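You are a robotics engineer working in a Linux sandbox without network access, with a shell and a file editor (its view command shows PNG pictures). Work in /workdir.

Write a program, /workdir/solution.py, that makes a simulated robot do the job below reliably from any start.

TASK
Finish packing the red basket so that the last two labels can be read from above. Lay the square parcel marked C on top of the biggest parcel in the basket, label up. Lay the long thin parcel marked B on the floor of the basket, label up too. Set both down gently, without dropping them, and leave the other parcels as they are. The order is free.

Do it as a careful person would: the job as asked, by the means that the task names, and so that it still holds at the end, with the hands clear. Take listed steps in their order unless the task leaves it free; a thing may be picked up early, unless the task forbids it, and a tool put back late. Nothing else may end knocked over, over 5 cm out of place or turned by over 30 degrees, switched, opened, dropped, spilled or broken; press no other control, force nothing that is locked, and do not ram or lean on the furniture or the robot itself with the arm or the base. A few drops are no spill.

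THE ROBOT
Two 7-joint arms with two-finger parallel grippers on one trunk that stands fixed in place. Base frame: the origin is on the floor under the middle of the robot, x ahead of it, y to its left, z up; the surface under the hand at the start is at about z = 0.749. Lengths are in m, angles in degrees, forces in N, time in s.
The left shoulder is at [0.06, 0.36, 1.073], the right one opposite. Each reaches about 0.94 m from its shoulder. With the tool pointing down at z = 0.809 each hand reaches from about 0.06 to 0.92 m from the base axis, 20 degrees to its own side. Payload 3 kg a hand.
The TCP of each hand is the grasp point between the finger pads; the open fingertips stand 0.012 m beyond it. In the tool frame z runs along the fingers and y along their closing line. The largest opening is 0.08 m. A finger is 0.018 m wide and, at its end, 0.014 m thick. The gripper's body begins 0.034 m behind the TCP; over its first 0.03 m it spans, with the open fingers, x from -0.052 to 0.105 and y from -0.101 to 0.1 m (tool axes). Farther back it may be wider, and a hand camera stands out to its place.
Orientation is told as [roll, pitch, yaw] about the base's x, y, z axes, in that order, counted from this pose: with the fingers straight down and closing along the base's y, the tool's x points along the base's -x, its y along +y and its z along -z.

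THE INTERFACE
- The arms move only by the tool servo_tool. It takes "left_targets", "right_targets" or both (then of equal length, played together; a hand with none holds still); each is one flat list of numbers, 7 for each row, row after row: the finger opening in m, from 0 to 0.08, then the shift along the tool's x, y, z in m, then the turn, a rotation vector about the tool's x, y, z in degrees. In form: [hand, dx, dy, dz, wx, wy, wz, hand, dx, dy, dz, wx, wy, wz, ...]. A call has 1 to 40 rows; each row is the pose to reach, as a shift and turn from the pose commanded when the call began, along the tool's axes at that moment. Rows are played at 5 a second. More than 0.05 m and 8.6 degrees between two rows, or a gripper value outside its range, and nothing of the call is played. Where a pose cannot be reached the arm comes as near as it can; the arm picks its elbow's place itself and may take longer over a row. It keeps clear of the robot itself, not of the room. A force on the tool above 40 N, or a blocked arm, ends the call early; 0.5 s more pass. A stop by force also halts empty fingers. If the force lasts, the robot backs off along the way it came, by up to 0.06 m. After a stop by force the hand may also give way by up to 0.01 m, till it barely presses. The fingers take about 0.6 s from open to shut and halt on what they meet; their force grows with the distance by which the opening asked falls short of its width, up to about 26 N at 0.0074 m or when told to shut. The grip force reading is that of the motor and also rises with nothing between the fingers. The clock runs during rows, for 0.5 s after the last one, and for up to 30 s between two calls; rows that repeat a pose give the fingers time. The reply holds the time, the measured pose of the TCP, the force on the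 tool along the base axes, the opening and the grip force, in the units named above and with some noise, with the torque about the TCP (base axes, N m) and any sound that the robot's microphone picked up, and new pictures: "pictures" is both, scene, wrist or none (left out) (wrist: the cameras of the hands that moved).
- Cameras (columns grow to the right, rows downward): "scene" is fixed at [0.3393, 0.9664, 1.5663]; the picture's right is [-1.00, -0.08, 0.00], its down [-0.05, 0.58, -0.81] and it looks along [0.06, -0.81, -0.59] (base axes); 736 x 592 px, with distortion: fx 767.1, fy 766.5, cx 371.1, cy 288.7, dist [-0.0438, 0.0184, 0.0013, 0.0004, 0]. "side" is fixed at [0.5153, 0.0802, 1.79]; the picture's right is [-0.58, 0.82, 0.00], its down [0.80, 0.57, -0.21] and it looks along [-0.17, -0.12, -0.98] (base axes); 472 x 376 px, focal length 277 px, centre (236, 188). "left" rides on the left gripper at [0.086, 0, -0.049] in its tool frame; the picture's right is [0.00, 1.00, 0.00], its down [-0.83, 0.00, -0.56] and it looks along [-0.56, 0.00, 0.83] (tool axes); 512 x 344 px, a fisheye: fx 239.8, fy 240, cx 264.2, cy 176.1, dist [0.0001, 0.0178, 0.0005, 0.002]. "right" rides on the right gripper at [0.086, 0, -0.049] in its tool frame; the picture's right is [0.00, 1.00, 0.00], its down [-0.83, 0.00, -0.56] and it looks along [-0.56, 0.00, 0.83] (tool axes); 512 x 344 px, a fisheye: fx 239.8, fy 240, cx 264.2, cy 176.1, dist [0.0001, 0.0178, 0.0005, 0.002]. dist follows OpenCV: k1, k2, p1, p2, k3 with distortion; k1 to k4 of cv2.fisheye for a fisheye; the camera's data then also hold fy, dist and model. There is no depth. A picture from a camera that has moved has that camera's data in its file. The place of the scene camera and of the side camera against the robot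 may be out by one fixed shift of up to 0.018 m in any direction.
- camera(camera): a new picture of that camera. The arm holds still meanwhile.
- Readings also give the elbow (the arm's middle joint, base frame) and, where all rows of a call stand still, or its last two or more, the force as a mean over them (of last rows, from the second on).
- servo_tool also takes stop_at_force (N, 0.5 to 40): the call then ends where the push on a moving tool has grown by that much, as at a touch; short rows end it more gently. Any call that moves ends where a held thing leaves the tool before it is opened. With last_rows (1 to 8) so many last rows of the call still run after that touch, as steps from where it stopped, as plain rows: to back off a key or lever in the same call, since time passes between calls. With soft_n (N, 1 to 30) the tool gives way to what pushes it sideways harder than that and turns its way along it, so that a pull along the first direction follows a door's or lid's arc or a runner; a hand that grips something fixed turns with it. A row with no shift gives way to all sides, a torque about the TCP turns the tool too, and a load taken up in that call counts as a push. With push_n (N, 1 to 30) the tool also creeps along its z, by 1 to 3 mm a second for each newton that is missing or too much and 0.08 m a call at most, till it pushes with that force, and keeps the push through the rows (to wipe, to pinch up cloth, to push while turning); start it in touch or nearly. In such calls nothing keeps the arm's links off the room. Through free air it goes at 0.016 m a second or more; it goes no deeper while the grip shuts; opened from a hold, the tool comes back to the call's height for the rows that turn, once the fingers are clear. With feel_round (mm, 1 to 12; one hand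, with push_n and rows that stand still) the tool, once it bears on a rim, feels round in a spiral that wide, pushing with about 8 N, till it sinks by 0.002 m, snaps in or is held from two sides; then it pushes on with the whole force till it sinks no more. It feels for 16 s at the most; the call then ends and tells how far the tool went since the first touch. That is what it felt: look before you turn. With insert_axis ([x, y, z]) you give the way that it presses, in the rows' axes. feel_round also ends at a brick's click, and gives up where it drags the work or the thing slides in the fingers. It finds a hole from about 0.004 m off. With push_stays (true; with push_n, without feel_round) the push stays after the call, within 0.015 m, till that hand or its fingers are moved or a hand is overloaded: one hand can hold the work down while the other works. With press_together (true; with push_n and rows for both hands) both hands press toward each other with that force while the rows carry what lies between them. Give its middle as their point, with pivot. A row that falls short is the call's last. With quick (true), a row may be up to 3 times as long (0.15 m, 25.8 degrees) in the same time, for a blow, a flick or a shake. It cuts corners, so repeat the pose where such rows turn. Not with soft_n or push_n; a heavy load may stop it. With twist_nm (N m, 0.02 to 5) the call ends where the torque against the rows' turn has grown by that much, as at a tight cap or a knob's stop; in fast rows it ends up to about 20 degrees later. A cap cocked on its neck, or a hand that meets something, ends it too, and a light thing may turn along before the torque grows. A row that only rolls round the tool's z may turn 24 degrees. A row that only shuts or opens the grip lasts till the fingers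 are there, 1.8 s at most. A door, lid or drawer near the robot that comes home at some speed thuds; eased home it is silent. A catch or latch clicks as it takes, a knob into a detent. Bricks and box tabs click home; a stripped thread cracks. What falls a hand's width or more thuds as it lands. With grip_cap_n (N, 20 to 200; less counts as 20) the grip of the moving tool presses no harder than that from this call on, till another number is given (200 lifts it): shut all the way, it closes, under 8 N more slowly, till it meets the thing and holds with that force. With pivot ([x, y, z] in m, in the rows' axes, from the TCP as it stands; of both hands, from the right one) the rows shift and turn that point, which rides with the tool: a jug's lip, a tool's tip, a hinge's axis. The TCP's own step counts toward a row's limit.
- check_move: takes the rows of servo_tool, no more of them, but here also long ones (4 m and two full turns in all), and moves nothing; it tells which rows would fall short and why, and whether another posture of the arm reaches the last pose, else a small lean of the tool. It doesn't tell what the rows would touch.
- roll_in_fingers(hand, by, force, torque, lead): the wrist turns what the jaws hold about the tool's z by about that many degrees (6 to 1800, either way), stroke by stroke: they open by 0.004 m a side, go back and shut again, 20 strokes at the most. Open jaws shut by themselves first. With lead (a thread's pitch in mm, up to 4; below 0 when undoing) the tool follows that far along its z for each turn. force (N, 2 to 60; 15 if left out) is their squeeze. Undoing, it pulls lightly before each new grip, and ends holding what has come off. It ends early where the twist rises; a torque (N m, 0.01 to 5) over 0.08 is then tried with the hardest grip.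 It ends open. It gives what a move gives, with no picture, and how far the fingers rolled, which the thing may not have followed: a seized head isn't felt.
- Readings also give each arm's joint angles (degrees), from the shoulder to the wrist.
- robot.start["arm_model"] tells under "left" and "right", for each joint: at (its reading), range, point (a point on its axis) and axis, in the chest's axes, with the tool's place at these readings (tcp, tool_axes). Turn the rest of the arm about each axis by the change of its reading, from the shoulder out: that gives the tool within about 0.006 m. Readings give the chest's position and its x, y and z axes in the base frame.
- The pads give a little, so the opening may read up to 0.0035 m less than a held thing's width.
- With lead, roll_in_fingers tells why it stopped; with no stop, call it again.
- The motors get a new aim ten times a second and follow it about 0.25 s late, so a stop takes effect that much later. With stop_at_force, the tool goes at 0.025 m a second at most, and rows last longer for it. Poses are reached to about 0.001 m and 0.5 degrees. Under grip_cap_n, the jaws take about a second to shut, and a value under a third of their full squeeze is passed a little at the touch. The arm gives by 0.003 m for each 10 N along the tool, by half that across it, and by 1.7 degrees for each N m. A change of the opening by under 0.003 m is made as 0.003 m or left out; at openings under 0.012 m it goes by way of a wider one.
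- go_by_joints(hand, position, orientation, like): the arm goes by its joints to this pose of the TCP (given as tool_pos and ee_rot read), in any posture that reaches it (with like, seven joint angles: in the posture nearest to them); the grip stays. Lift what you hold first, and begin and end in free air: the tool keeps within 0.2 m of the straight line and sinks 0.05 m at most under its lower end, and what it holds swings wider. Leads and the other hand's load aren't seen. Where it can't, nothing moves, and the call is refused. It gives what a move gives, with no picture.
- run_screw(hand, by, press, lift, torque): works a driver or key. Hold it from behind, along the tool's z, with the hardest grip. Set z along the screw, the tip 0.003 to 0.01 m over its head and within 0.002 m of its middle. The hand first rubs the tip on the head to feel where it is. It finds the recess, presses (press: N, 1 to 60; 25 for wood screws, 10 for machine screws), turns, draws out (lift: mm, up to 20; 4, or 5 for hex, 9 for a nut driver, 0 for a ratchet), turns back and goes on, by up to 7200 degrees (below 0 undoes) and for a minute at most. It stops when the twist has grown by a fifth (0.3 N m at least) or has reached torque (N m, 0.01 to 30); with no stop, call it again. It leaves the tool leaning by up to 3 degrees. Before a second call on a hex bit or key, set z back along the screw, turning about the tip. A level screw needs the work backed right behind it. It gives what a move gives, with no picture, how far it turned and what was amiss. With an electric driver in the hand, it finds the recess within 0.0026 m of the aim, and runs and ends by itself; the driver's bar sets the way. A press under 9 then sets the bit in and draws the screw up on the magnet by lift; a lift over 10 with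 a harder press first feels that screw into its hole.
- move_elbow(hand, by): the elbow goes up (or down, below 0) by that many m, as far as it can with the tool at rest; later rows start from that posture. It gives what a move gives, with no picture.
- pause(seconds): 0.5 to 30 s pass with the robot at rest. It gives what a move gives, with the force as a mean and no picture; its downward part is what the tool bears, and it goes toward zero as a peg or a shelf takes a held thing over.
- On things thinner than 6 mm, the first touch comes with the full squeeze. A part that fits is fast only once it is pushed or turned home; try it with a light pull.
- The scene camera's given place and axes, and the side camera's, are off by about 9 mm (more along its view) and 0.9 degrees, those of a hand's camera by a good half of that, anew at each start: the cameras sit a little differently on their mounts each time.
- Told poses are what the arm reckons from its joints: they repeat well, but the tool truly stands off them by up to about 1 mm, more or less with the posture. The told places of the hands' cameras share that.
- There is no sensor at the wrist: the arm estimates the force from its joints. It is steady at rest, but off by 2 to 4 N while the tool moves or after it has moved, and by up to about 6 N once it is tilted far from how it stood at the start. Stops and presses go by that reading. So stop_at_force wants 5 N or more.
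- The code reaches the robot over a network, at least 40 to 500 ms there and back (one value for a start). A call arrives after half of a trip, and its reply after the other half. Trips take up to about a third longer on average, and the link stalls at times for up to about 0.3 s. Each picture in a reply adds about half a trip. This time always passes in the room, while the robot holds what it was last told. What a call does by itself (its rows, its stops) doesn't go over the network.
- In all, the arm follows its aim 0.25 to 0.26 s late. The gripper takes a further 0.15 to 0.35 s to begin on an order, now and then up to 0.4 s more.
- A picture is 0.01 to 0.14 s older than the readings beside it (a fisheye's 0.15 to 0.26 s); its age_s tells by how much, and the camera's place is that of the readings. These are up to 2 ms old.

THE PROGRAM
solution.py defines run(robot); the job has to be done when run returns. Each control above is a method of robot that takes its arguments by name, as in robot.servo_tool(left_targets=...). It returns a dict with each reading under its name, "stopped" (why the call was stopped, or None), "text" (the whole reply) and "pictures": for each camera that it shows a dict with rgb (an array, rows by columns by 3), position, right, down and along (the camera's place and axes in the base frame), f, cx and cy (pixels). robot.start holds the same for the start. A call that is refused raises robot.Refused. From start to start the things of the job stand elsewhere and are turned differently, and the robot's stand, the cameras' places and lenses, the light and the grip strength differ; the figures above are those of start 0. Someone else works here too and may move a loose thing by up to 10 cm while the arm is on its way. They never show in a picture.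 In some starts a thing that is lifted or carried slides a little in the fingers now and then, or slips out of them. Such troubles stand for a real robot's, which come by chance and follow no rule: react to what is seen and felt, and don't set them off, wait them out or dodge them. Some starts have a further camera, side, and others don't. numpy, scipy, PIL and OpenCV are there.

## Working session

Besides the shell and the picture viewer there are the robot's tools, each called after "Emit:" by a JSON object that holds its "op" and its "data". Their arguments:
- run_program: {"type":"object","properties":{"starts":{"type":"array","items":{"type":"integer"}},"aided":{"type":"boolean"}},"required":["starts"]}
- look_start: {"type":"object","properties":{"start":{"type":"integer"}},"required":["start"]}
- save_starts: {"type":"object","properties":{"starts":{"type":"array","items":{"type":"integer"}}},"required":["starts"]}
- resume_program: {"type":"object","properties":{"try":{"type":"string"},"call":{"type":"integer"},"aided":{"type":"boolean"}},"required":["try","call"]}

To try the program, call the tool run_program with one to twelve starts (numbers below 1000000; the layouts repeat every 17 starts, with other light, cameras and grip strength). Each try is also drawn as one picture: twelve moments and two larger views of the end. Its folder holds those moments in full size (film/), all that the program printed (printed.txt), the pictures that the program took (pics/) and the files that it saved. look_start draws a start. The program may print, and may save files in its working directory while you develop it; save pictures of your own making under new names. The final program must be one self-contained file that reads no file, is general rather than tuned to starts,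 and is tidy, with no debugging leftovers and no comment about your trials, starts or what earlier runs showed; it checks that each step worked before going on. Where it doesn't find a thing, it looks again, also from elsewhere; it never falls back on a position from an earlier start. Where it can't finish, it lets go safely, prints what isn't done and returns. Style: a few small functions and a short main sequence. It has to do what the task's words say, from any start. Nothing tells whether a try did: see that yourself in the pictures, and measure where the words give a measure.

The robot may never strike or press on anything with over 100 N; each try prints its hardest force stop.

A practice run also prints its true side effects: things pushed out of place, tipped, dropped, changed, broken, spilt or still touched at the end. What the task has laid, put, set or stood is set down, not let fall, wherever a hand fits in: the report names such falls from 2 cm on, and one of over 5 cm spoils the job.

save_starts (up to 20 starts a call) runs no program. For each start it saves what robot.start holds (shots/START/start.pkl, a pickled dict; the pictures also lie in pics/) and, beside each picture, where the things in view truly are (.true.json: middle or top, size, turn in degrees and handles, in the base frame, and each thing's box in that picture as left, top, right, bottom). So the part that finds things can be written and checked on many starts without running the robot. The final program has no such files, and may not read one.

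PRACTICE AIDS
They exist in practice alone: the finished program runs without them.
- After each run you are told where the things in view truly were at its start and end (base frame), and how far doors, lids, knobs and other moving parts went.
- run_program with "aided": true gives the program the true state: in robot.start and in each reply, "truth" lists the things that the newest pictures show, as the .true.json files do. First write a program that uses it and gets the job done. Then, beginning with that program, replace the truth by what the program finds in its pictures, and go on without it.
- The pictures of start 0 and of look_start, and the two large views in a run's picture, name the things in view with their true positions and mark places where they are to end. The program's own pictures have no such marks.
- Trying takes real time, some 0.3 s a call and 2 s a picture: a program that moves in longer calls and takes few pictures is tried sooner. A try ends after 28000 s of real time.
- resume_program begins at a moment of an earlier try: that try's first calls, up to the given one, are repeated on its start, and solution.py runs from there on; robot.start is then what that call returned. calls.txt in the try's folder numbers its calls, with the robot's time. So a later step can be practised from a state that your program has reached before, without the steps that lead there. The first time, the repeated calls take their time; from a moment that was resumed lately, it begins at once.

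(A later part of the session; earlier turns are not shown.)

```bash
cd /workdir && cat dev/final.py
```

```text
"""Pack the red basket: parcel B on its floor and parcel C on the biggest parcel, both label up.

A thing's pose is [x, y, z of its underside, yaw] and a tool's pose is [x, y, z, yaw, lean], in m and degrees.
"""
import itertools
from collections import namedtuple

import cv2
import numpy as np
from scipy import ndimage, optimize
from scipy.spatial.transform import Rotation

Edge = namedtuple("Edge", "points normals heights layer")
Thing = namedtuple("Thing", "name size edges letter holds", defaults=(None, None))
Box = namedtuple("Box", "pose size")
Scene = namedtuple("Scene", "basket big clutter parcels")
Grasp = namedtuple("Grasp", "along height turn lean opening")


class Trouble(Exception):
    """A step did not work."""


# The things and the robot

def outline(length, width, corner, heights, layer, handle=(0, 0)):
    """The edge of a rounded rectangle, with handles (width, depth) at its ends. The layer rises outward over it."""
    angles = np.radians(np.arange(4)[:, None] * 90 + np.linspace(0, 90, 7))
    normals = np.dstack([np.cos(angles), np.sin(angles), 0 * angles])
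    centres = np.sign(normals[:, 3:4]) * (length / 2 - corner, width / 2 - corner, 0)
    nodes = np.dstack([centres + corner * normals, normals]).reshape(-1, 6)
    way = np.linalg.norm((nodes - np.roll(nodes, 1, 0))[:, :3], axis=1).cumsum()
    marks = np.linspace(0, way[-1], 160, endpoint=False)
    spots = np.transpose([np.interp(marks, way, column, period=way[-1]) for column in nodes.T])
    spots[:, 0] += handle[1] * spots[:, 3] * (abs(spots[:, 1]) < handle[0] / 2)
    return Edge(spots[:, :3], spots[:, 3:], heights, layer)


def glyph(down, right):
    """A letter at one cell per mm, from the line of its stroke (mm from its middle)."""
    stroke = np.int32((np.c_[right, down] + (11, 16)) * 10)
    ink = cv2.polylines(np.zeros((320, 220), np.float32), [stroke], False, 1, 25)
    return cv2.GaussianBlur(cv2.resize(ink, (22, 32), interpolation=cv2.INTER_AREA), (0, 0), 1.2)


BASKET = Thing("the basket", (0.396, 0.314, 0.12),
               [outline(0.388, 0.311, 0.035, (0.106, 0.108), "green", handle=(0.112, 0.009))])
BIG = Thing("the biggest parcel", (0.19, 0.126, 0.064), [outline(0.181, 0.118, 0.02, (0.045, 0.05), "red")])
STICK = Thing("parcel B", (0.183, 0.029, 0.024),
              [outline(0.181, 0.028, 0.006, (0.005, 0.018), "warm"),
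               outline(0.039, 0.028, 0.001, (0.024, 0.024), "ink")],
              glyph([-12, 12, 12.5, 10, 6, 2, 0, 0, -1, -3, -7, -11, -12.5, -12],
                    [-7, -7, 1, 6, 7.5, 6, 1, -7, 0, 4, 5, 3, -2, -7]),
              holds=(0.035, 0.02, 0.05))
SQUARE = Thing("parcel C", (0.077, 0.073, 0.032),
               [outline(0.076, 0.072, 0.012, (0.007, 0.024), "light"),
                outline(0.068, 0.040, 0.001, (0.032, 0.032), "ink")],
               glyph([-12, -12, -8, 1, 9, 13, 9], [9, 1, -6, -9, -6, 0, 8]),
               holds=(0, 0.018, -0.018))
PARCELS = (STICK, SQUARE)
FLOOR = 0.004  # thickness of the basket's floor
WORKSPACE = Box(np.array([0.6, 0, 0.75, 0]), (1.0, 1.6))
READABLE = 0.72  # least likeness of a letter that counts as read
CARRY = 0.19  # height of the TCP over the table that takes a parcel over the rim
TRIES = 6

DOWN = np.diag([-1.0, 1.0, -1.0])
CAMERA = np.array([0.086, 0, -0.049])
PADS = np.array([[0.0028, -0.0429, 0.0009], [0.0028, 0.0433, 0.0009]])
LEANS = (0, 10, 20, -10, 30, 40, 50)
# Poses of the left hand, mirrored for the right one.
PARK = (0.38, 0.44, 1.12, -20, 5)
LOOKOUTS = [(0.42, 0.38, 1.02, -20, 35), (0.40, 0.10, 1.02, -30, 25), (0.48, 0.20, 1.03, -30, -10),
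            (0.56, 0.12, 1.02, -170, 50), (0.52, 0.20, 1.04, -180, 0), (0.56, 0.30, 1.03, -90, 10),
            (0.54, 0.24, 1.06, 0, 5), PARK]


# Geometry

def turned(points, yaw):
    c, s = np.cos(np.radians(yaw)), np.sin(np.radians(yaw))
    x, y, z = np.moveaxis(np.asarray(points, float), -1, 0)
    return np.stack(np.broadcast_arrays(c * x - s * y, s * x + c * y, z), -1)


def placed(points, pose):
    return turned(points, pose[..., 3]) + pose[..., :3]


def plane(length, width, cell, height):
    """A level grid of points round the origin."""
    x, y = (np.arange((cell - size) / 2, size / 2, cell) for size in (length, width))
    return np.dstack(np.meshgrid(x, y, height, indexing="ij"))


def gap(points, box):
    """The distance of points from a box that reaches down to the ground; negative inside it."""
    over = turned(points - box.pose[:3], -box.pose[3])
    over[..., :2] = abs(over[..., :2])
    over -= np.multiply(box.size, (0.5, 0.5, 1))
    return np.linalg.norm(np.maximum(over, 0), axis=-1) + np.minimum(over.max(-1), 0)


def tool_axes(yaw, lean):
    return Rotation.from_euler("ZY", [yaw, lean], degrees=True).as_matrix() @ DOWN


def tool_pose(pose, grasp, above=0):
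    return np.r_[placed([grasp.along, 0, grasp.height + above], pose), pose[3] + grasp.turn, grasp.lean]


# Cameras

class Camera:
    """The camera of a fisheye picture, corrected by its mount (a shift and a turn in its own axes)."""

    def __init__(self, picture, mount):
        told = np.array([picture["right"], picture["down"], picture["along"]])
        self.eye = picture["position"] + mount[:3] @ told
        self.axes = Rotation.from_rotvec(mount[3:]).as_matrix().T @ told
        self.focal, self.centre = np.array([[picture["f"], picture["fy"]], [picture["cx"], picture["cy"]]])
        self.lens = [*picture["dist"][::-1], 1]

    def pixels(self, points):
        seen = (points - self.eye) @ self.axes.T
        radius = np.linalg.norm(seen[..., :2], axis=-1, keepdims=True) + 1e-9
        angle = np.arctan2(radius, seen[..., 2:])
        return seen[..., :2] / radius * angle * np.polyval(self.lens, angle ** 2) * self.focal + self.centre

    def rays(self, pixels):
        flat = (pixels - self.centre) / self.focal
        angle = radius = np.linalg.norm(flat, axis=-1, keepdims=True) + 1e-9
        for _ in range(5):
            angle = radius / np.polyval(self.lens, angle ** 2)
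        return np.hstack([flat / radius * np.sin(angle), np.cos(angle)]) @ self.axes


class View(Camera):
    """A picture as logarithmic colour layers that can be read at points of the room."""

    def __init__(self, picture, mount):
        super().__init__(picture, mount)
        rgb = cv2.GaussianBlur(np.float32(picture["rgb"]), (0, 0), 0.7) + 8
        rows, columns = np.indices(rgb.shape[:2])
        rgb[np.hypot(columns - picture["cx"], rows - picture["cy"]) > 1.09 * picture["f"]] = np.nan
        r, g, b = cv2.split(np.log(rgb))
        self.layers = {"red": r - g, "green": g - r, "warm": 3 * (r - b), "light": 2 * r - b, "ink": -b}

    def sample(self, layer, points):
        return cv2.remap(self.layers[layer], np.float32(self.pixels(points)), None, cv2.INTER_LINEAR,
                         borderValue=np.nan)


def pad_pixel(pictures, expected):
    """The middle of an open finger's pad: the patch near the expected pixel that is dark in every picture."""
    brightest = np.max([cv2.GaussianBlur(np.float32(p["rgb"].max(2)), (0, 0), 1) for p in pictures], 0)
    smooth = cv2.GaussianBlur(brightest, (0, 0), 6)
    near = np.linalg.norm(np.dstack(np.indices(smooth.shape)[::-1]) - expected, axis=2) < 50
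    seed = ndimage.minimum_position(smooth, near)
    dark = brightest < (smooth[seed] + np.median(brightest[near])) / 2
    patches = ndimage.label(ndimage.binary_opening(dark, iterations=5))[0]
    return ndimage.center_of_mass(patches == patches[seed])[::-1]


def shared_spots(pictures):
    """For each two pictures, the pairs of pixels at which they show the same spot of the room."""
    sift, features = cv2.SIFT_create(contrastThreshold=0.01, enable_precise_upscale=True), []
    for picture in pictures:
        keys, codes = sift.detectAndCompute(cv2.normalize(picture["rgb"], None, 0, 255, cv2.NORM_MINMAX), None)
        features.append((keys, np.sqrt(codes / codes.sum(1, keepdims=True))))
    for (i, (keys_i, codes_i)), (j, (keys_j, codes_j)) in itertools.combinations(enumerate(features), 2):
        pairs = np.reshape([(keys_i[best.queryIdx].pt, keys_j[best.trainIdx].pt)
                            for best, second in cv2.BFMatcher().knnMatch(codes_i, codes_j, k=2)
                            if best.distance < 0.85 * second.distance], (-1, 2, 2))
        yield i, j, pairs[np.linalg.norm(pairs[:, 0] - pairs[:, 1], axis=1) > 3]


def calibrate(pictures, pads):
    """The mount with which rays to the same spot meet, and the pads of the last picture lie where they show."""
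    shared = list(shared_spots(pictures))
    seen = [pad_pixel(pictures, pixel) for pixel in Camera(pictures[-1], np.zeros(6)).pixels(pads)]

    def misses(mount):
        cameras = [Camera(picture, mount) for picture in pictures]
        parts = [(cameras[-1].pixels(pads) - seen).mean(0) * (0.2, 0.08)] * 16
        for i, j, pairs in shared:
            a, b, base = cameras[i].rays(pairs[:, 0]), cameras[j].rays(pairs[:, 1]), cameras[j].eye - cameras[i].eye
            spread = np.linalg.norm(np.hstack([np.cross(a, base), np.cross(b, base)]), axis=1)
            parts.append(cameras[i].focal[0] * np.cross(a, b) @ base / spread)
        return np.concatenate(parts)

    mount = np.zeros(6)
    for scale in (3, 1, 0.5):
        mount = optimize.least_squares(misses, mount, loss="arctan", f_scale=scale, x_scale=0.01).x
    return mount


# Finding things

def blend(views, values, points):
    """The mean of what the views show at these points; nearer views count more, and unseen points are 0."""
    weights = np.array([np.linalg.norm(points - view.eye, axis=-1) ** -4 for view in views]) * np.isfinite(values)
    return (np.nan_to_num(values) * weights).sum(0) / (weights.sum(0) + 5)


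def contrast(views, edge, pose, band):
    """How clearly, up to 1, the views show this edge of a thing at this pose."""
    points, normals, steps = placed(edge.points, pose), turned(edge.normals, pose[3]), []
    for view in views:
        averted = ((points - view.eye) * normals).sum(1) / (view.eye[2] - pose[2])
        seen = points + np.outer(np.interp(averted, (-0.05, 0.05), edge.heights), (0, 0, 1))
        outside, inside = view.sample(edge.layer, np.array([seen + band * normals, seen - band * normals]))
        steps.append(np.tanh((outside - inside) / 0.4))
    return blend(views, steps, points).mean()


def legibility(views, parcel, pose, slack=2):
    """How well, up to 1, a parcel's letter can be read on its top within slack mm of this pose."""
    points = placed(plane(*np.add(parcel.letter.shape, 2 * slack) / 1000, 0.001, parcel.size[2]), pose)
    tops = [view.sample("ink", points) for view in views]
    return max((cv2.matchTemplate(top, np.rot90(parcel.letter, turns), cv2.TM_CCOEFF_NORMED).max()
                for top in tops if np.isfinite(top).all() for turns in (0, 2)), default=0)


def candidates(views, thing, area):
    """The poses in a level area at which a thing's edges show best, the likeliest first."""
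    cell, yaws = 0.0025 + thing.size[1] / 60, range(-90, 90, 4)
    grid, half = plane(*area.size, cell, 0) + area.pose[:3], int(0.75 * thing.size[0] / cell)
    scores = np.ones((len(yaws), *grid.shape[:2]), np.float32)
    for edge in thing.edges:
        tops = [view.sample(edge.layer, grid + (0, 0, np.mean(edge.heights))) for view in views]
        slopes = np.gradient([cv2.GaussianBlur(top, (0, 0), 0.8) for top in tops], axis=(1, 2))
        field = np.float32([blend(views, slope, grid) for slope in slopes / np.hypot(np.hypot(*slopes), 0.08)])
        for score, yaw in zip(scores, yaws):
            kernel = np.zeros((2 * half + 1, 2 * half + 1, 3), np.float32)
            cells = np.rint(turned(edge.points, yaw).T[:2] / cell).astype(int) + half
            np.add.at(kernel, tuple(cells), turned(edge.normals, yaw))
            score *= np.maximum(sum(cv2.filter2D(field[axis], -1, kernel[..., axis]) for axis in (0, 1)), 0)
    best = scores.max(0)
    peaks = best == ndimage.maximum_filter(best, 7)
    return np.c_[grid[peaks], np.take(yaws, scores.argmax(0)[peaks])][np.argsort(-best[peaks])[:40]]


def refine(views, thing, pose, free_height=False):
    """The nearby pose at which a thing's edges and letter show best."""
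    scale = 0.002 + thing.size[1] / 25
    steps = np.diag([scale, scale, scale, 3])[[True, True, free_height, True]]

    def misfit(change, band):
        moved = pose + change @ steps
        letter = 0 if thing.letter is None else legibility(views, thing, moved, 2 if band > 0.002 else 0)
        return -letter - sum(contrast(views, edge, moved, band) for edge in thing.edges)

    for band in (scale, 0.003, 0.001):
        simplex = np.eye(len(steps) + 1, len(steps), -1) * band / scale
        options = {"initial_simplex": simplex, "xatol": 0.02, "fatol": 0.001}
        pose = pose + optimize.minimize(misfit, simplex[0], band, "Nelder-Mead", options=options).x @ steps
    return pose


def locate(views, thing, area, free_height=False):
    """The box of a thing in a level area, or None if the views don't show it there."""
    poses = candidates(views, thing, area)
    if thing.letter is None:
        pose = refine(views, thing, poses[0], free_height)
        found = contrast(views, thing.edges[0], pose, 0.003) > 0.2
    else:
        pose = refine(views, thing, max(poses, key=lambda pose: legibility(views, thing, pose, 5)), free_height)
        found = legibility(views, thing, pose) > READABLE
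    return Box(pose, thing.size) if found else None


def level_in(basket, height):
    """The level area that covers the basket at this height over its floor."""
    return Box(basket.pose + (0, 0, FLOOR + height, 0), (0.5, 0.5))


def find_parcels(views, overhead, basket):
    """By name, the boxes of the parcels whose labels show, in the basket or on the table."""
    boxes = {}
    for parcel in PARCELS:
        inside = (locate(overhead, parcel, level_in(basket, height), True) for height in (0, BIG.size[2], 0.03, 0.1))
        boxes[parcel.name] = (next((box for box in inside if box and gap(box.pose[:3], basket) < 0.01), None)
                              or locate(views, parcel, Box(np.r_[WORKSPACE.pose[:2], basket.pose[2:]], WORKSPACE.size)))
    return {name: box for name, box in boxes.items() if box}


def find_clutter(overhead, basket, known):
    """Boxes round all that covers the basket's red floor, apart from the known boxes."""
    points = placed(plane(0.33, 0.25, 0.001, 0.018), basket.pose)
    red = blend(overhead, [view.sample("red", points) for view in overhead], points)
    covered = (red < 0.6 * np.percentile(red, 70)) & np.all([gap(points, box) > 0.005 for box in known], 0)
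    patches, count = ndimage.label(ndimage.binary_opening(covered, iterations=7))
    rectangles = [cv2.minAreaRect(np.float32(points[patches == i + 1][:, :2])) for i in range(count)]
    return [Box(np.r_[middle, basket.pose[2], yaw], (*size, 0.028)) for middle, size, yaw in rectangles]


# Planning

def wires(x, y, z, step):
< truncated lines 302-322 >
...   length, width, height = parcel.size
    return wires((-length / 2, length / 2), (-width / 2, width / 2), (0, height), 0.012)


def leeway(arm, grasp, points, poses, basket, boxes):
    """The least distance left to the basket's flared walls, to the boxes and to the limits of the arm."""
    points = placed(points, poses[..., None, :])
    x, y, z = np.moveaxis(turned(points - basket.pose[:3], -basket.pose[3]), -1, 0)
    within = np.minimum(0.163 - abs(x), 0.123 - abs(y)) + 0.175 * np.minimum(z, basket.size[2])
    room = np.min([np.maximum(gap(points, basket), within), *(gap(points, box) for box in boxes)], axis=(0, -1))
    return np.minimum(room, arm.reach(placed([grasp.along, 0, 0], poses), poses[..., 3] + grasp.turn, grasp.lean))


def obstacles(scene, parcel):
    return [scene.big, *scene.clutter, *(box for name, box in scene.parcels.items() if name != parcel.name)]


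def approaches(arms, grasps, parcel, scene):
    """The ways (arm, grasp, the parcel's pose) to bring a hand to a parcel with room to spare, the best first."""
    ways = []
    for arm, grasp, flip in itertools.product(arms, grasps, range(-360, 361, 180)):
        pose = scene.parcels[parcel.name].pose + (0, 0, 0, flip)
        spare = leeway(arm, grasp, hand_points(grasp), pose, scene.basket, obstacles(scene, parcel))
        cost = (abs(grasp.along - parcel.holds[0]) / 0.015 + abs(grasp.lean) / 12 - min(spare, 0.015) / 0.0025
                + max(0, -arm.sign * pose[1]) / 0.05 + abs(pose[3] + grasp.turn + 60 * arm.sign) / 200)
        if spare > 0.004:
            ways.append((cost, arm, grasp, pose))
    return [way[1:] for way in sorted(ways, key=lambda way: way[0])]


def best_pose(score, middle, extent):
    """The pose with the highest score round a middle one, on ever finer grids."""
    step = np.r_[np.divide(extent, 7), 0, 10]
    poses = middle + list(itertools.product(range(-7, 8), range(-7, 8), [0], range(-18, 18))) * step
    around = list(itertools.product((-1, 0, 1), (-1, 0, 1), [0], (-1, 0, 1)))
    for _ in range(6):
        scores = np.concatenate([score(part) for part in np.array_split(poses, 20)])
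        best, step = poses[np.argsort(-scores)[:25]], step / 2
        poses = np.unique((best[:, None] + around * step).reshape(-1, 4).round(5), axis=0)
    return best[0]


def find_spot(arm, grasp, parcel, scene):
    """Where a parcel held like this is best laid down, and the room that is left there."""
    points = np.vstack([hand_points(grasp._replace(opening=parcel.size[1] + 0.007)), parcel_points(parcel)])
    if parcel is STICK:
        middle, extent, pull, boxes = scene.basket.pose[:3] + (0, 0, FLOOR), (0.09, 0.09), 0, obstacles(scene, parcel)
    else:
        middle, extent, pull, boxes = scene.big.pose[:3] + (0, 0, BIG.size[2]), (0.02, 0.02), 0.3, scene.clutter

    def score(poses):
        off = np.linalg.norm(poses[:, :3] - middle, axis=1)
        askew = np.sin(2 * np.radians(poses[:, 3] - scene.big.pose[3])) ** 2
        return np.minimum(leeway(arm, grasp, points, poses, scene.basket, boxes), 0.02) - pull * (off + askew / 200)

    spot = best_pose(score, np.r_[middle, -75 * arm.sign], extent)
    return spot, leeway(arm, grasp, points, spot, scene.basket, boxes)


def plan_transfer(arms, parcel, scene):
    """How to lift a parcel and lay it in its place: (arm, grasp, pose, spot), or None if there is no room."""
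    ends = placed(parcel_points(parcel), scene.parcels[parcel.name].pose)
    if gap(ends, scene.basket).min() < 0.012 < gap(ends, scene.basket).max():
        return None
    opening = min(parcel.size[1] + 0.02, 0.08)
    grasps = [Grasp(along, 0.018, 0, lean, opening) for along in parcel.holds for lean in LEANS]
    best, most = None, 0.004
    for arm, grasp, pose in approaches(arms, grasps, parcel, scene)[:8]:
        spot, spare = find_spot(arm, grasp, parcel, scene)
        if spare > most:
            best, most = (arm, grasp, pose, spot), spare
        if most > 0.008:
            break
    return best


# Moving

class Arm:
    """One arm with its gripper and its camera."""

    def __init__(self, robot, side):
        self.robot, self.side, self.sign, self.reply = robot, side, 1 if side == "left" else -1, robot.start
        self.shoulder = np.add(robot.start["chest position"], robot.start["arm_model"][side]["point"][0])
        self.pose = np.r_[self.reading("tool_pos"), self.reading("ee_rot")[[2, 1]]]
        self.opening, self.mount = 0.08, None

    def reading(self, name):
        return np.array(self.reply[f"{self.side}_{name}"])

    def axes(self):
        return Rotation.from_euler("xyz", self.reading("ee_rot"), degrees=True).as_matrix() @ DOWN

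    def reach(self, tcp, yaw, lean):
        """How far, in m, these tool poses lie within what the arm reaches at ease."""
        x, y, _ = np.moveaxis(tcp + turned([0.207 * np.sin(np.radians(lean)), 0, 0], yaw) - self.shoulder, -1, 0)
        twist = self.sign * (yaw - np.degrees(np.arctan2(y, x))) + 45
        return np.min([np.hypot(x, y) - 0.29, 0.795 - np.hypot(x, y), (160 - abs(twist)) * 0.002], 0)

    def arc(self, goal, step):
        """Poses from here to a goal, swinging round the shoulder."""
        ends = np.array([self.pose, goal])
        radii = (ends[:, :2] - self.shoulder[:2]) @ (1, 1j)
        length = np.hypot(abs(radii).max() * abs(np.log(radii[1] / radii[0])), goal[2] - self.pose[2])
        count = int(max(length / step, np.linalg.norm(goal[3:] - self.pose[3:]) / 7)) + 2
        poses, radii = np.linspace(*ends, count), np.exp(np.linspace(*np.log(radii), count))
        poses[:, :2] = np.c_[radii.real, radii.imag] + self.shoulder[:2]
        return poses[1:]

    def move(self, goal, step=0.04, **options):
        """Move in rows of this length, and tell whether the tool got there."""
        poses = self.arc(goal, step)
        for part in np.array_split(poses, len(poses) // 40 + 1):
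            rows = [[self.opening, *(pose[:3] - self.reading("tool_pos")) @ self.axes(),
                     *Rotation.from_matrix(self.axes().T @ tool_axes(*pose[3:])).as_rotvec(degrees=True)]
                    for pose in [*part, part[-1]]]
            self.reply = self.robot.servo_tool(**{f"{self.side}_targets": np.ravel(rows).tolist()}, **options)
            position, (_, lean, yaw) = self.reading("tool_pos"), self.reading("ee_rot")
            errors = (yaw - part[:, 3] + 180) % 360 - 180
            self.pose = np.r_[position, (part[:, 3] + errors)[abs(errors).argmin()], lean]
            if self.reply["stopped"] or np.linalg.norm(position - part[-1, :3]) > 0.005:
                return False
        return True

    def go(self, goal, step=0.04, **options):
        if not self.move(goal, step, **options):
            raise Trouble(f"the {self.side} hand was held up: {self.reply['stopped'] or 'it fell short'}")

    def rise(self, height):
        if self.pose[2] < height - 0.005:
            self.go(np.r_[self.pose[:2], height, self.pose[3:]], 0.012)

    def descend(self, goal):
        self.go(goal, 0.004, stop_at_force=7)

    def touch(self, goal):
        """Go down, at the end very slowly, till the hand or its load bears on something near this pose."""
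        if self.move(goal + (0, 0, 0.014, 0, 0), 0.004, stop_at_force=7):
            self.move(goal - (0, 0, 0.009, 0, 0), 0.00065, stop_at_force=5)
        if "force" not in str(self.reply["stopped"]) or self.pose[2] > goal[2] + 0.017:
            raise Trouble(f"the {self.side} hand did not touch down where it should")

    def grip(self, opening):
        self.opening = opening
        self.reply = self.robot.servo_tool(**{f"{self.side}_targets": [opening, 0, 0, 0, 0, 0, 0] * 2})

    def holds(self, parcel):
        return self.opening == 0 and self.reading("grip_width") > min(parcel.size) / 2

    def visit(self, lookout):
        self.go(np.multiply(lookout, (1, self.sign, 1, self.sign, 1)))

    def park(self):
        self.rise(WORKSPACE.pose[2] + CARRY)
        self.visit(PARK)

    def picture(self):
        return self.robot.camera(camera=self.side)["pictures"][self.side]

    def look(self):
        return View(self.picture(), self.mount)


# The job

def survey(arm):
    """Views of the table from all of an arm's lookouts. The first survey also calibrates its camera."""
    pictures = []
    for lookout in LOOKOUTS:
        arm.visit(lookout)
        pictures.append(arm.picture())
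    if arm.mount is None:
        arm.mount = calibrate(pictures, arm.pose[:3] + PADS @ arm.axes().T)
    return [View(picture, arm.mount) for picture in pictures]


def look_into(arm, basket):
    """A view of the basket from above."""
    eye, yaw, lean = basket.pose[:3] + (0.01, 0.03 * arm.sign, 0.39), -170 * arm.sign, 25
    arm.move(np.r_[eye - tool_axes(yaw, lean) @ CAMERA, yaw, lean])
    view = arm.look()
    arm.park()
    return view


def observe(arms, thorough=False):
    """Find everything afresh; where something doesn't show, look again from all lookouts."""
    views = [view for arm in arms for view in (survey(arm) if thorough else [arm.look()])]
    basket, big, parcels = locate(views, BASKET, WORKSPACE, True), None, {}
    if basket:
        overhead = [look_into(arm, basket) for arm in arms]
        basket = Box(refine(overhead, BASKET, basket.pose, True), BASKET.size)
        big, parcels = locate(overhead, BIG, level_in(basket, 0)), find_parcels(views + overhead, overhead, basket)
    if not thorough and not (big and len(parcels) == len(PARCELS)):
        return observe(arms, True)
    if not big:
        raise Trouble(f"{(BIG if basket else BASKET).name} is not to be seen")
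    return Scene(basket, big, find_clutter(overhead, basket, [big, *parcels.values()]), parcels)


def close_in(arm, grasp, parcel, pose, scene):
    """Bring the hand down over a parcel, and return the parcel's pose as seen from there."""
    arm.go(tool_pose(pose, grasp, max(0.1, scene.basket.pose[2] + CARRY - pose[2] - grasp.height)))
    arm.grip(grasp.opening)
    for height in (0.11, 0.075):
        arm.descend(tool_pose(pose, grasp._replace(height=height)))
        views = [arm.look()]
        before, pose = pose, refine(views, parcel, pose)
        if legibility(views, parcel, pose) < READABLE or np.linalg.norm((pose - before)[:2]) > 0.008:
            raise Trouble(f"{parcel.name} is no longer where it was seen")
    return pose


def pick(arm, grasp, parcel, pose, scene):
    """Grip a parcel from just above it and lift it higher than the rim."""
    arm.descend(tool_pose(pose, grasp, 0.035))
    arm.go(tool_pose(pose, grasp), 0.002, stop_at_force=7)
    arm.grip(0)
    if abs(arm.reading("grip_width") - parcel.size[1]) > 0.004:
        raise Trouble(f"{parcel.name} is not squarely between the fingers")
    arm.rise(scene.basket.pose[2] + CARRY)


def grasp_as_seen(arm, grasp, parcel, spot, view):
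    """The grasp corrected for how far the parcel has slid in the fingers."""
    expected = np.r_[spot[:2], arm.pose[2] - grasp.height, spot[3]]
    seen = refine([view], parcel, expected, True)
    if legibility([view], parcel, seen) < READABLE:
        raise Trouble(f"{parcel.name} has shifted too far in the fingers")
    along, _, height = turned(arm.pose[:3] - seen[:3], -spot[3])
    return grasp._replace(along=along, height=height)


def lay_down(arm, grasp, parcel, spot):
    """Lower the held parcel till it rests at a spot, and only then let go of it."""
    goal = tool_pose(spot, grasp)
    arm.go(np.r_[goal[:2], arm.pose[2], goal[3:]], 0.03)
    arm.touch(goal)
    arm.grip(min(parcel.size[1] + 0.007, 0.08))


def transfer(arms, parcel, scene, plan):
    """Take a parcel to its spot; if that goes wrong while it is held, lay it back."""
    arm, grasp, pose, spot = plan
    pose = close_in(arm, grasp, parcel, pose, scene)
    try:
        pick(arm, grasp, parcel, pose, scene)
        arm.go(tool_pose(spot, grasp, arm.pose[2] - spot[2] - grasp.height), 0.03)
        views = {each: each.look() for each in arms}
        basket = locate(list(views.values()), BASKET, Box(scene.basket.pose, (0.7, 0.7)))
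        if basket and np.linalg.norm((basket.pose - scene.basket.pose)[:2]) > 0.012:
            raise Trouble("the basket has moved")
        if parcel is STICK:
            grasp = grasp_as_seen(arm, grasp, parcel, spot, views[arm])
        lay_down(arm, grasp, parcel, spot)
    finally:
        if arm.holds(parcel):
            arm.rise(scene.basket.pose[2] + CARRY)
            lay_down(arm, grasp, parcel, pose)


def draw_clear(arms, parcel, scene):
    """Slide a parcel away from the basket's wall, with the shut fingertips on its top."""
    presses = [Grasp(along * parcel.size[0], parcel.size[2] + 0.013, turn, lean, 0)
               for along in (0, 0.2, -0.2) for turn in range(0, 180, 20) for lean in LEANS]
    ways = approaches(arms, presses, parcel._replace(holds=(0,)), scene)
    if not ways:
        raise Trouble(f"no hand gets at {parcel.name}")
    arm, press, pose = ways[0]
    arm.touch(tool_pose(close_in(arm, press, parcel, pose, scene), press))
    distance = gap(pose[:3], scene.basket)
    outward = (gap(pose[:3] + np.eye(2, 3) / 1000, scene.basket) - distance) * 1000
    arm.move(arm.pose + np.r_[outward * np.copysign(0.05, distance), 0, 0, 0], 0.004, push_n=5)


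def advance(arms, parcel, scene):
    """Pack a parcel, or make room for the hand round it first; then take the hands clear."""
    plan = plan_transfer(arms, parcel, scene)
    try:
        if plan:
            transfer(arms, parcel, scene, plan)
        else:
            draw_clear(arms, parcel, scene)
    except Trouble as trouble:
        print(f"Looking again, as {trouble}.")
    for arm in arms:
        arm.park()
        arm.grip(0.08)


def is_packed(parcel, scene):
    """Whether a parcel lies label up where it belongs."""
    if parcel.name not in scene.parcels:
        return False
    if parcel is STICK:
        support, height, limits = scene.basket, FLOOR, (0.15, 0.11, 0.006)
    else:
        support, height, limits = scene.big, BIG.size[2], (0.06, 0.035, 0.01)
    offset = turned(scene.parcels[parcel.name].pose[:3] - support.pose[:3], -support.pose[3]) - (0, 0, height)
    return (abs(offset) < limits).all()


def run(robot):
    arms, unpacked, tried = [Arm(robot, "left"), Arm(robot, "right")], PARCELS, []
    try:
        for arm in arms:
            arm.park()
        while True:
            scene = observe(arms, thorough=not tried)
            unpacked = [parcel for parcel in PARCELS if not is_packed(parcel, scene)]
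            due = [parcel for parcel in unpacked if parcel.name in scene.parcels and tried.count(parcel.name) < TRIES]
            if not due:
                break
            tried.append(due[0].name)
            advance(arms, due[0], scene)
    except (Trouble, robot.Refused) as trouble:
        print(f"Giving up, as {trouble}.")
    for parcel in unpacked:
        print(f"Not done: {parcel.name} was not seen lying label up in its place.")
```

```bash
cd /workdir && cat dev/hooks.py && ls runs/ | tail -20 && for s in 0 13; do echo == $s; cat runs/009_start$s/printed.txt; cut -c1-260 runs/009_start$s/notes.txt | head -90; done
```

```text
import pickle as _pk, time as _t
_LOG = []; _NOTES = []
def _note(*a):
    _NOTES.append(' '.join(str(np.round(x, 4).tolist()) if isinstance(x, (np.ndarray, float, np.floating)) else str(x) for x in a))
def _wrap(name, show):
    f = globals()[name]
    def g(*a, **k):
        t = _t.time(); r = f(*a, **k); _note(name, '%.1fs' % (_t.time() - t), *show(r, *a)); return r
    globals()[name] = g
_wrap('calibrate', lambda r, *a: (r[:3] * 1000, np.degrees(r[3:])))
_wrap('locate', lambda r, v, th, area, *a: (th.name, len(v), area.pose[2], r.pose, np.array([contrast(v, e, r.pose, .003) for e in th.edges]), th.letter is not None and float(legibility(v, th, r.pose))) if r else (th.name, len(v), area.pose[2], None))
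_wrap('find_clutter', lambda r, *a: [np.r_[b.pose, b.size[:2]] for b in r])
_wrap('find_spot', lambda r, arm, g, *a: (arm.side, np.array(g), *r))
_wrap('close_in', lambda r, arm, g, p, pose, sc: (arm.side, np.array(g), pose, r))
_wrap('grasp_as_seen', lambda r, *a: (np.array(r),))
_move, _pic, _grip, _run = Arm.move, Arm.picture, Arm.grip, run
def _m(self, goal, *a, **k):
    ok = _move(self, goal, *a, **k)
    if not ok: _note('  move', self.side, self.reply['time_s'], goal, self.pose, str(self.reply['stopped'])[:110], self.reading('wrist_force'), self.reading('grip_width'), self.reading('joint angles'))
    return ok
def _p(self):
    p = _pic(self); _LOG.append(dict(side=self.side, picture=p, pose=self.pose.copy(), mount=self.mount, tag=str(self.reply['time_s']))); return p
def _g(self, o):
    _grip(self, o); _note('  grip', self.side, self.reply['time_s'], o, self.reading('grip_width'), self.reading('finger_force'), self.reading('tool_pos'))
Arm.move, Arm.picture, Arm.grip = _m, _p, _g
def run(robot):
    try: _run(robot)
    finally:
        open('notes.txt', 'w').write('\n'.join(_NOTES) + '\n'); _pk.dump(_LOG, open('log.pkl', 'wb'))
006_start130
006_start131
006_start132
006_start133
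006_start134
006_start136
006_start137
007_start110
007_start113
007_start129
007_start136
007_start5
007_start6
008_start13
008_start16
008_start3
009_start0
009_start13
009_start16
009_start3
== 0
Not done: parcel C was not seen lying label up in its place.
calibrate 2.1s [-1.9078, 5.4996, -9.2127] [-0.101, -0.5311, -0.2197]
calibrate 1.7s [-1.6911, -2.293, -1.129] [-0.1718, -0.1971, -0.1108]
locate 0.4s the basket 16 0.75 [0.6822, 0.092, 0.7483, 84.6568] [0.5385] False
locate 0.3s the biggest parcel 2 0.7525 [0.7487, 0.141, 0.7525, 84.4382] [0.7127] False
locate 1.3s parcel B 2 0.7525 None
locate 1.5s parcel B 2 0.8165 None
locate 1.6s parcel B 2 0.7825 None
locate 1.8s parcel B 2 0.8525 None
locate 8.0s parcel B 18 0.7485 [0.5171, -0.3162, 0.7485, 80.2103] [0.4509, 0.8361] 0.9594
locate 1.5s parcel C 2 0.7525 None
locate 1.4s parcel C 2 0.8165 None
locate 0.8s parcel C 2 0.7825 None
locate 0.6s parcel C 2 0.8525 None
locate 5.3s parcel C 18 0.7485 [0.3028, 0.0661, 0.7485, 13.0774] [0.4711, 0.848] 0.9441
find_clutter 0.1s [0.7841, -0.0207, 0.7485, 84.7449, 0.104, 0.026] [0.6955, -0.0334, 0.7485, 82.4543, 0.0337, 0.0724]
find_spot 1.5s right [0.035, 0.018, 0.0, 0.0, 0.049] [0.6576, 0.0307, 0.7525, 163.75] 0.0118
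  grip right 109.1 0.049 0.0489 0.1 [0.5232, -0.2811, 0.9386]
close_in 16.8s right [0.035, 0.018, 0.0, 0.0, 0.049] [0.5171, -0.3162, 0.7485, 80.2103] [0.5164, -0.3151, 0.7485, 80.0229]
  grip right 126.9 0 0.0288 25.7 [0.5227, -0.2806, 0.7668]
locate 0.2s the basket 2 0.7485 [0.6819, 0.1019, 0.7485, 84.5058] [0.285] False
grasp_as_seen 0.2s [0.0342, 0.0179, 0.0, 0.0, 0.049]
  move right 152.1 [0.6248, 0.0403, 0.7614, 163.75, 0.0] [0.6245, 0.0408, 0.7707, 163.6, -0.2] stopped in row 26 (right hand): the force on the tool changed by as much as was asked; the commanded pose now  [0.0, 0.6, -0.1] 0.0288 [38.0, 49.3, -3.0, 90.3, 3.6, 
  grip right 153.6 0.036 0.036 0.0 [0.6246, 0.0408, 0.7707]
  grip left 156.0 0.08 0.0801 0.1 [0.3803, 0.4403, 1.1206]
  grip right 167.1 0.08 0.0801 0.1 [0.3814, -0.4399, 1.1215]
locate 0.2s the basket 2 0.75 None
locate 0.5s the basket 16 0.75 [0.682, 0.0919, 0.7484, 84.6578] [0.5428] False
locate 0.1s the biggest parcel 2 0.7527 [0.7488, 0.1409, 0.7527, 84.6145] [0.6986] False
locate 0.8s parcel B 2 0.7527 [0.6597, 0.0308, 0.7577, -16.2948] [0.9242, 0.8625] 0.9371
locate 0.7s parcel C 2 0.7527 None
locate 0.7s parcel C 2 0.8167 None
locate 0.6s parcel C 2 0.7827 None
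locate 0.6s parcel C 2 0.8527 None
locate 3.4s parcel C 18 0.7487 [0.303, 0.0666, 0.7487, 13.1168] [0.4821, 0.8579] 0.9451
find_clutter 0.0s [0.7839, -0.0208, 0.7487, 84.7173, 0.104, 0.027] [0.6959, -0.0337, 0.7487, 84.7173, 0.034, 0.072]
find_spot 0.8s left [0.0, 0.018, 0.0, 0.0, 0.08] [0.7488, 0.1409, 0.8167, -5.3125] 0.0278
  grip left 262.4 0.08 0.0801 0.1 [0.304, 0.0669, 0.939]
close_in 13.0s left [0.0, 0.018, 0.0, 0.0, 0.08] [0.303, 0.0666, 0.7487, 13.1168] [0.3032, 0.0669, 0.7487, 13.4741]
  grip left 280.6 0 0.0732 26.1 [0.303, 0.0671, 0.7666]
locate 0.1s the basket 2 0.7487 [0.6782, 0.0967, 0.7487, 82.8376] [0.2382] False
  move left 303.8 [0.7488, 0.1409, 0.8257, -5.3125, 0.0] [0.7493, 0.1407, 0.8346, -5.6, 0.1] stopped in row 26 (left hand): the force on the tool changed by as much as was asked; the commanded pose now l [-0.2, -1.8, 2.0] 0.0732 [17.7, 47.5, 0.0, 82.5, 0.0, 50
  grip left 305.2 0.08 0.0801 0.1 [0.7493, 0.1407, 0.8346]
  grip left 313.9 0.08 0.0801 0.1 [0.3792, 0.4394, 1.1189]
  grip right 316.4 0.08 0.0801 0.1 [0.38, -0.4394, 1.1204]
locate 0.2s the basket 2 0.75 None
locate 0.4s the basket 16 0.75 [0.6821, 0.092, 0.7483, 84.5809] [0.5332] False
locate 0.1s the biggest parcel 2 0.7528 [0.7483, 0.1407, 0.7528, 84.5059] [0.7009] False
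locate 0.6s parcel B 2 0.7528 [0.6591, 0.03, 0.7535, -16.2974] [0.9179, 0.8647] 0.9428
locate 0.6s parcel C 2 0.7528 None
locate 0.5s parcel C 2 0.8168 None
locate 0.6s parcel C 2 0.7828 None
locate 0.5s parcel C 2 0.8528 None
locate 3.0s parcel C 18 0.7488 None
find_clutter 0.0s [0.7835, -0.0209, 0.7488, 84.6926, 0.104, 0.027] [0.6955, -0.0333, 0.7488, 84.6926, 0.033, 0.072]
== 13
Looking again, as parcel B is no longer where it was seen.
Looking again, as parcel B is no longer where it was seen.
Looking again, as parcel B is no longer where it was seen.
Looking again, as parcel B is no longer where it was seen.
Looking again, as parcel B is no longer where it was seen.
Looking again, as parcel B is no longer where it was seen.
Looking again, as parcel C is no longer where it was seen.
Not done: parcel B was not seen lying label up in its place.
Not done: parcel C was not seen lying label up in its place.
calibrate 1.7s [-1.5008, 1.1596, -9.3251] [-0.1125, -0.3225, 0.0864]
calibrate 1.4s [-1.9024, 3.1304, 0.4075] [0.0297, 0.557, 0.0163]
locate 0.4s the basket 16 0.75 [0.6563, 0.046, 0.7529, 83.4527] [0.5472] False
locate 0.2s the biggest parcel 2 0.7575 [0.7234, 0.0932, 0.7575, 83.2103] [0.7297] False
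locate 1.0s parcel B 2 0.7575 None
locate 1.5s parcel B 2 0.8215 None
locate 1.6s parcel B 2 0.7875 None
locate 1.8s parcel B 2 0.8575 None
locate 8.2s parcel B 18 0.7535 [0.5235, -0.1939, 0.7535, -15.7389] [0.4185, 0.7543] 0.9673
locate 1.3s parcel C 2 0.7575 None
locate 1.0s parcel C 2 0.8215 None
locate 1.2s parcel C 2 0.7875 None
locate 1.1s parcel C 2 0.8575 None
locate 5.6s parcel C 18 0.7535 [0.3396, 0.0991, 0.7535, 5.8164] [0.6465, 0.9115] 0.9398
find_clutter 0.1s [0.7554, -0.0694, 0.7535, 83.4909, 0.104, 0.027] [0.6672, -0.0795, 0.7535, 83.4909, 0.034, 0.072]
  grip right 107.9 0 0.0 27.5 [0.5223, -0.1941, 0.9428]
  grip left 119.3 0.08 0.0801 0.1 [0.3799, 0.4397, 1.1202]
  grip right 127.2 0.08 0.0798 0.1 [0.38, -0.439, 1.1204]
locate 0.3s the basket 2 0.75 None
locate 0.4s the basket 16 0.75 [0.6563, 0.0462, 0.7531, 83.5325] [0.5416] False
locate 0.2s the biggest parcel 2 0.7577 [0.7237, 0.0932, 0.7577, 83.3672] [0.7303] False
locate 0.8s parcel B 2 0.7577 None
locate 0.8s parcel B 2 0.8217 None
locate 0.8s parcel B 2 0.7877 None
locate 0.9s parcel B 2 0.8577 None
locate 4.9s parcel B 18 0.7537 [0.5237, -0.1941, 0.7537, -15.6896] [0.4232, 0.7552] 0.9652
locate 0.7s parcel C 2 0.7577 None
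locate 0.8s parcel C 2 0.8217 None
locate 0.8s parcel C 2 0.7877 None
locate 0.6s parcel C 2 0.8577 None
locate 3.6s parcel C 18 0.7537 [0.3396, 0.0991, 0.7537, 5.8771] [0.6453, 0.9087] 0.9498
find_clutter 0.0s [0.7556, -0.0695, 0.7537, 83.5443, 0.104, 0.027] [0.6675, -0.0792, 0.7537, 83.5443, 0.035, 0.072]
  grip right 230.1 0 0.0 17.7 [0.5233, -0.1941, 0.9426]
  grip left 241.6 0.08 0.0801 0.1 [0.3805, 0.4398, 1.1201]
  grip right 249.4 0.08 0.0798 0.1 [0.3794, -0.4401, 1.1203]
locate 0.2s the basket 2 0.75 None
locate 0.4s the basket 16 0.75 [0.6563, 0.0459, 0.753, 83.5646] [0.5455] False
locate 0.1s the biggest parcel 2 0.7574 [0.7234, 0.0934, 0.7574, 83.3164] [0.7302] False
locate 0.7s parcel B 2 0.7574 None
locate 0.6s parcel B 2 0.8214 None
locate 0.6s parcel B 2 0.7874 None
locate 0.7s parcel B 2 0.8574 None
locate 4.2s parcel B 18 0.7534 [0.5237, -0.1941, 0.7534, -15.6168] [0.4212, 0.7557] 0.9699
locate 0.6s parcel C 2 0.7574 None
locate 0.6s parcel C 2 0.8214 None
locate 0.6s parcel C 2 0.7874 None
locate 0.6s parcel C 2 0.8574 None
locate 2.7s parcel C 18 0.7534 [0.3394, 0.099, 0.7534, 5.6388] [0.644, 0.9104] 0.9406
find_clutter 0.0s [0.7554, -0.0696, 0.7534, 83.5423, 0.103, 0.027] [0.6667, -0.0794, 0.7534, 82.2693, 0.0347, 0.073]
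  grip right 351.6 0 0.0 28.2 [0.5231, -0.1937, 0.9438]
  grip left 363.2 0.08 0.0801 0.0 [0.3801, 0.44, 1.1202]
  grip right 372.0 0.08 0.0801 0.1 [0.381, -0.4388, 1.121]
locate 0.2s the basket 2 0.75 None
locate 0.4s the basket 16 0.75 [0.6563, 0.0461, 0.7531, 83.5137] [0.5421] False
locate 0.1s the biggest parcel 2 0.7575 [0.7235, 0.0932, 0.7575, 83.231] [0.7276] False
locate 0.8s parcel B 2 0.7575 None
locate 0.7s parcel B 2 0.8215 None
locate 0.8s parcel B 2 0.7875 None
locate 0.8s parcel B 2 0.8575 None
locate 4.6s parcel B 18 0.7535 [0.5236, -0.194, 0.7535, -15.6391] [0.426, 0.7571] 0.9668
locate 0.6s parcel C 2 0.7575 None
locate 0.6s parcel C 2 0.8215 None
locate 0.6s parcel C 2 0.7875 None
locate 0.6s parcel C 2 0.8575 None
locate 3.3s parcel C 18 0.7535 [0.3394, 0.0991, 0.7535, 5.82] [0.644, 0.9112] 0.9423
find_clutter 0.0s [0.7556, -0.0693, 0.7535, 83.5771, 0.104, 0.027] [0.6669, -0.0796, 0.7535, 80.3066, 0.035, 0.0719]
  grip right 474.0 0 0.0 27.7 [0.5243, -0.1946, 0.942]
  grip left 485.4 0.08 0.0801 0.0 [0.3798, 0.4403, 1.12]
  grip right 493.3 0.08 0.0796 0.1 [0.3809, -0.4405, 1.1204]
locate 0.2s the basket 2 0.75 None
locate 0.4s the basket 16 0.75 [0.6563, 0.0459, 0.7532, 83.5276] [0.5446] False
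locate 0.1s the biggest parcel 2 0.7578 [0.7234, 0.0928, 0.7578, 83.2283] [0.7364] False
locate 0.7s parcel B 2 0.7578 None
locate 0.7s parcel B 2 0.8218 None
locate 0.7s parcel B 2 0.7878 None
locate 0.7s parcel B 2 0.8578 None
locate 4.4s parcel B 18 0.7538 [0.5235, -0.194, 0.7538, -15.7256] [0.4281, 0.7506] 0.9659
locate 0.7s parcel C 2 0.7578 None
locate 0.6s parcel C 2 0.8218 None
locate 0.7s parcel C 2 0.7878 None
locate 0.6s parcel C 2 0.8578 None
locate 2.7s parcel C 18 0.7538 [0.3395, 0.099, 0.7538, 6.0317] [0.654, 0.9036] 0.9434
find_clutter 0.0s [0.7554, -0.0701, 0.7538, 83.5489, 0.103, 0.027] [0.6668, -0.0797, 0.7538, 83.5489, 0.034, 0.073]
  grip right 594.2 0 0.0 28.2 [0.5234, -0.1933, 0.9447]
  grip left 605.9 0.08 0.0801 0.0 [0.3803, 0.4404, 1.1195]
  grip right 613.8 0.08 0.0798 0.0 [0.3799, -0.44, 1.1192]
locate 0.2s the basket 2 0.75 None
locate 0.4s the basket 16 0.75 [0.6564, 0.0459, 0.7533, 83.5467] [0.5378] False
locate 0.1s the biggest parcel 2 0.7575 [0.7236, 0.0928, 0.7575, 83.3255] [0.731] False
locate 0.7s parcel B 2 0.7575 None
```

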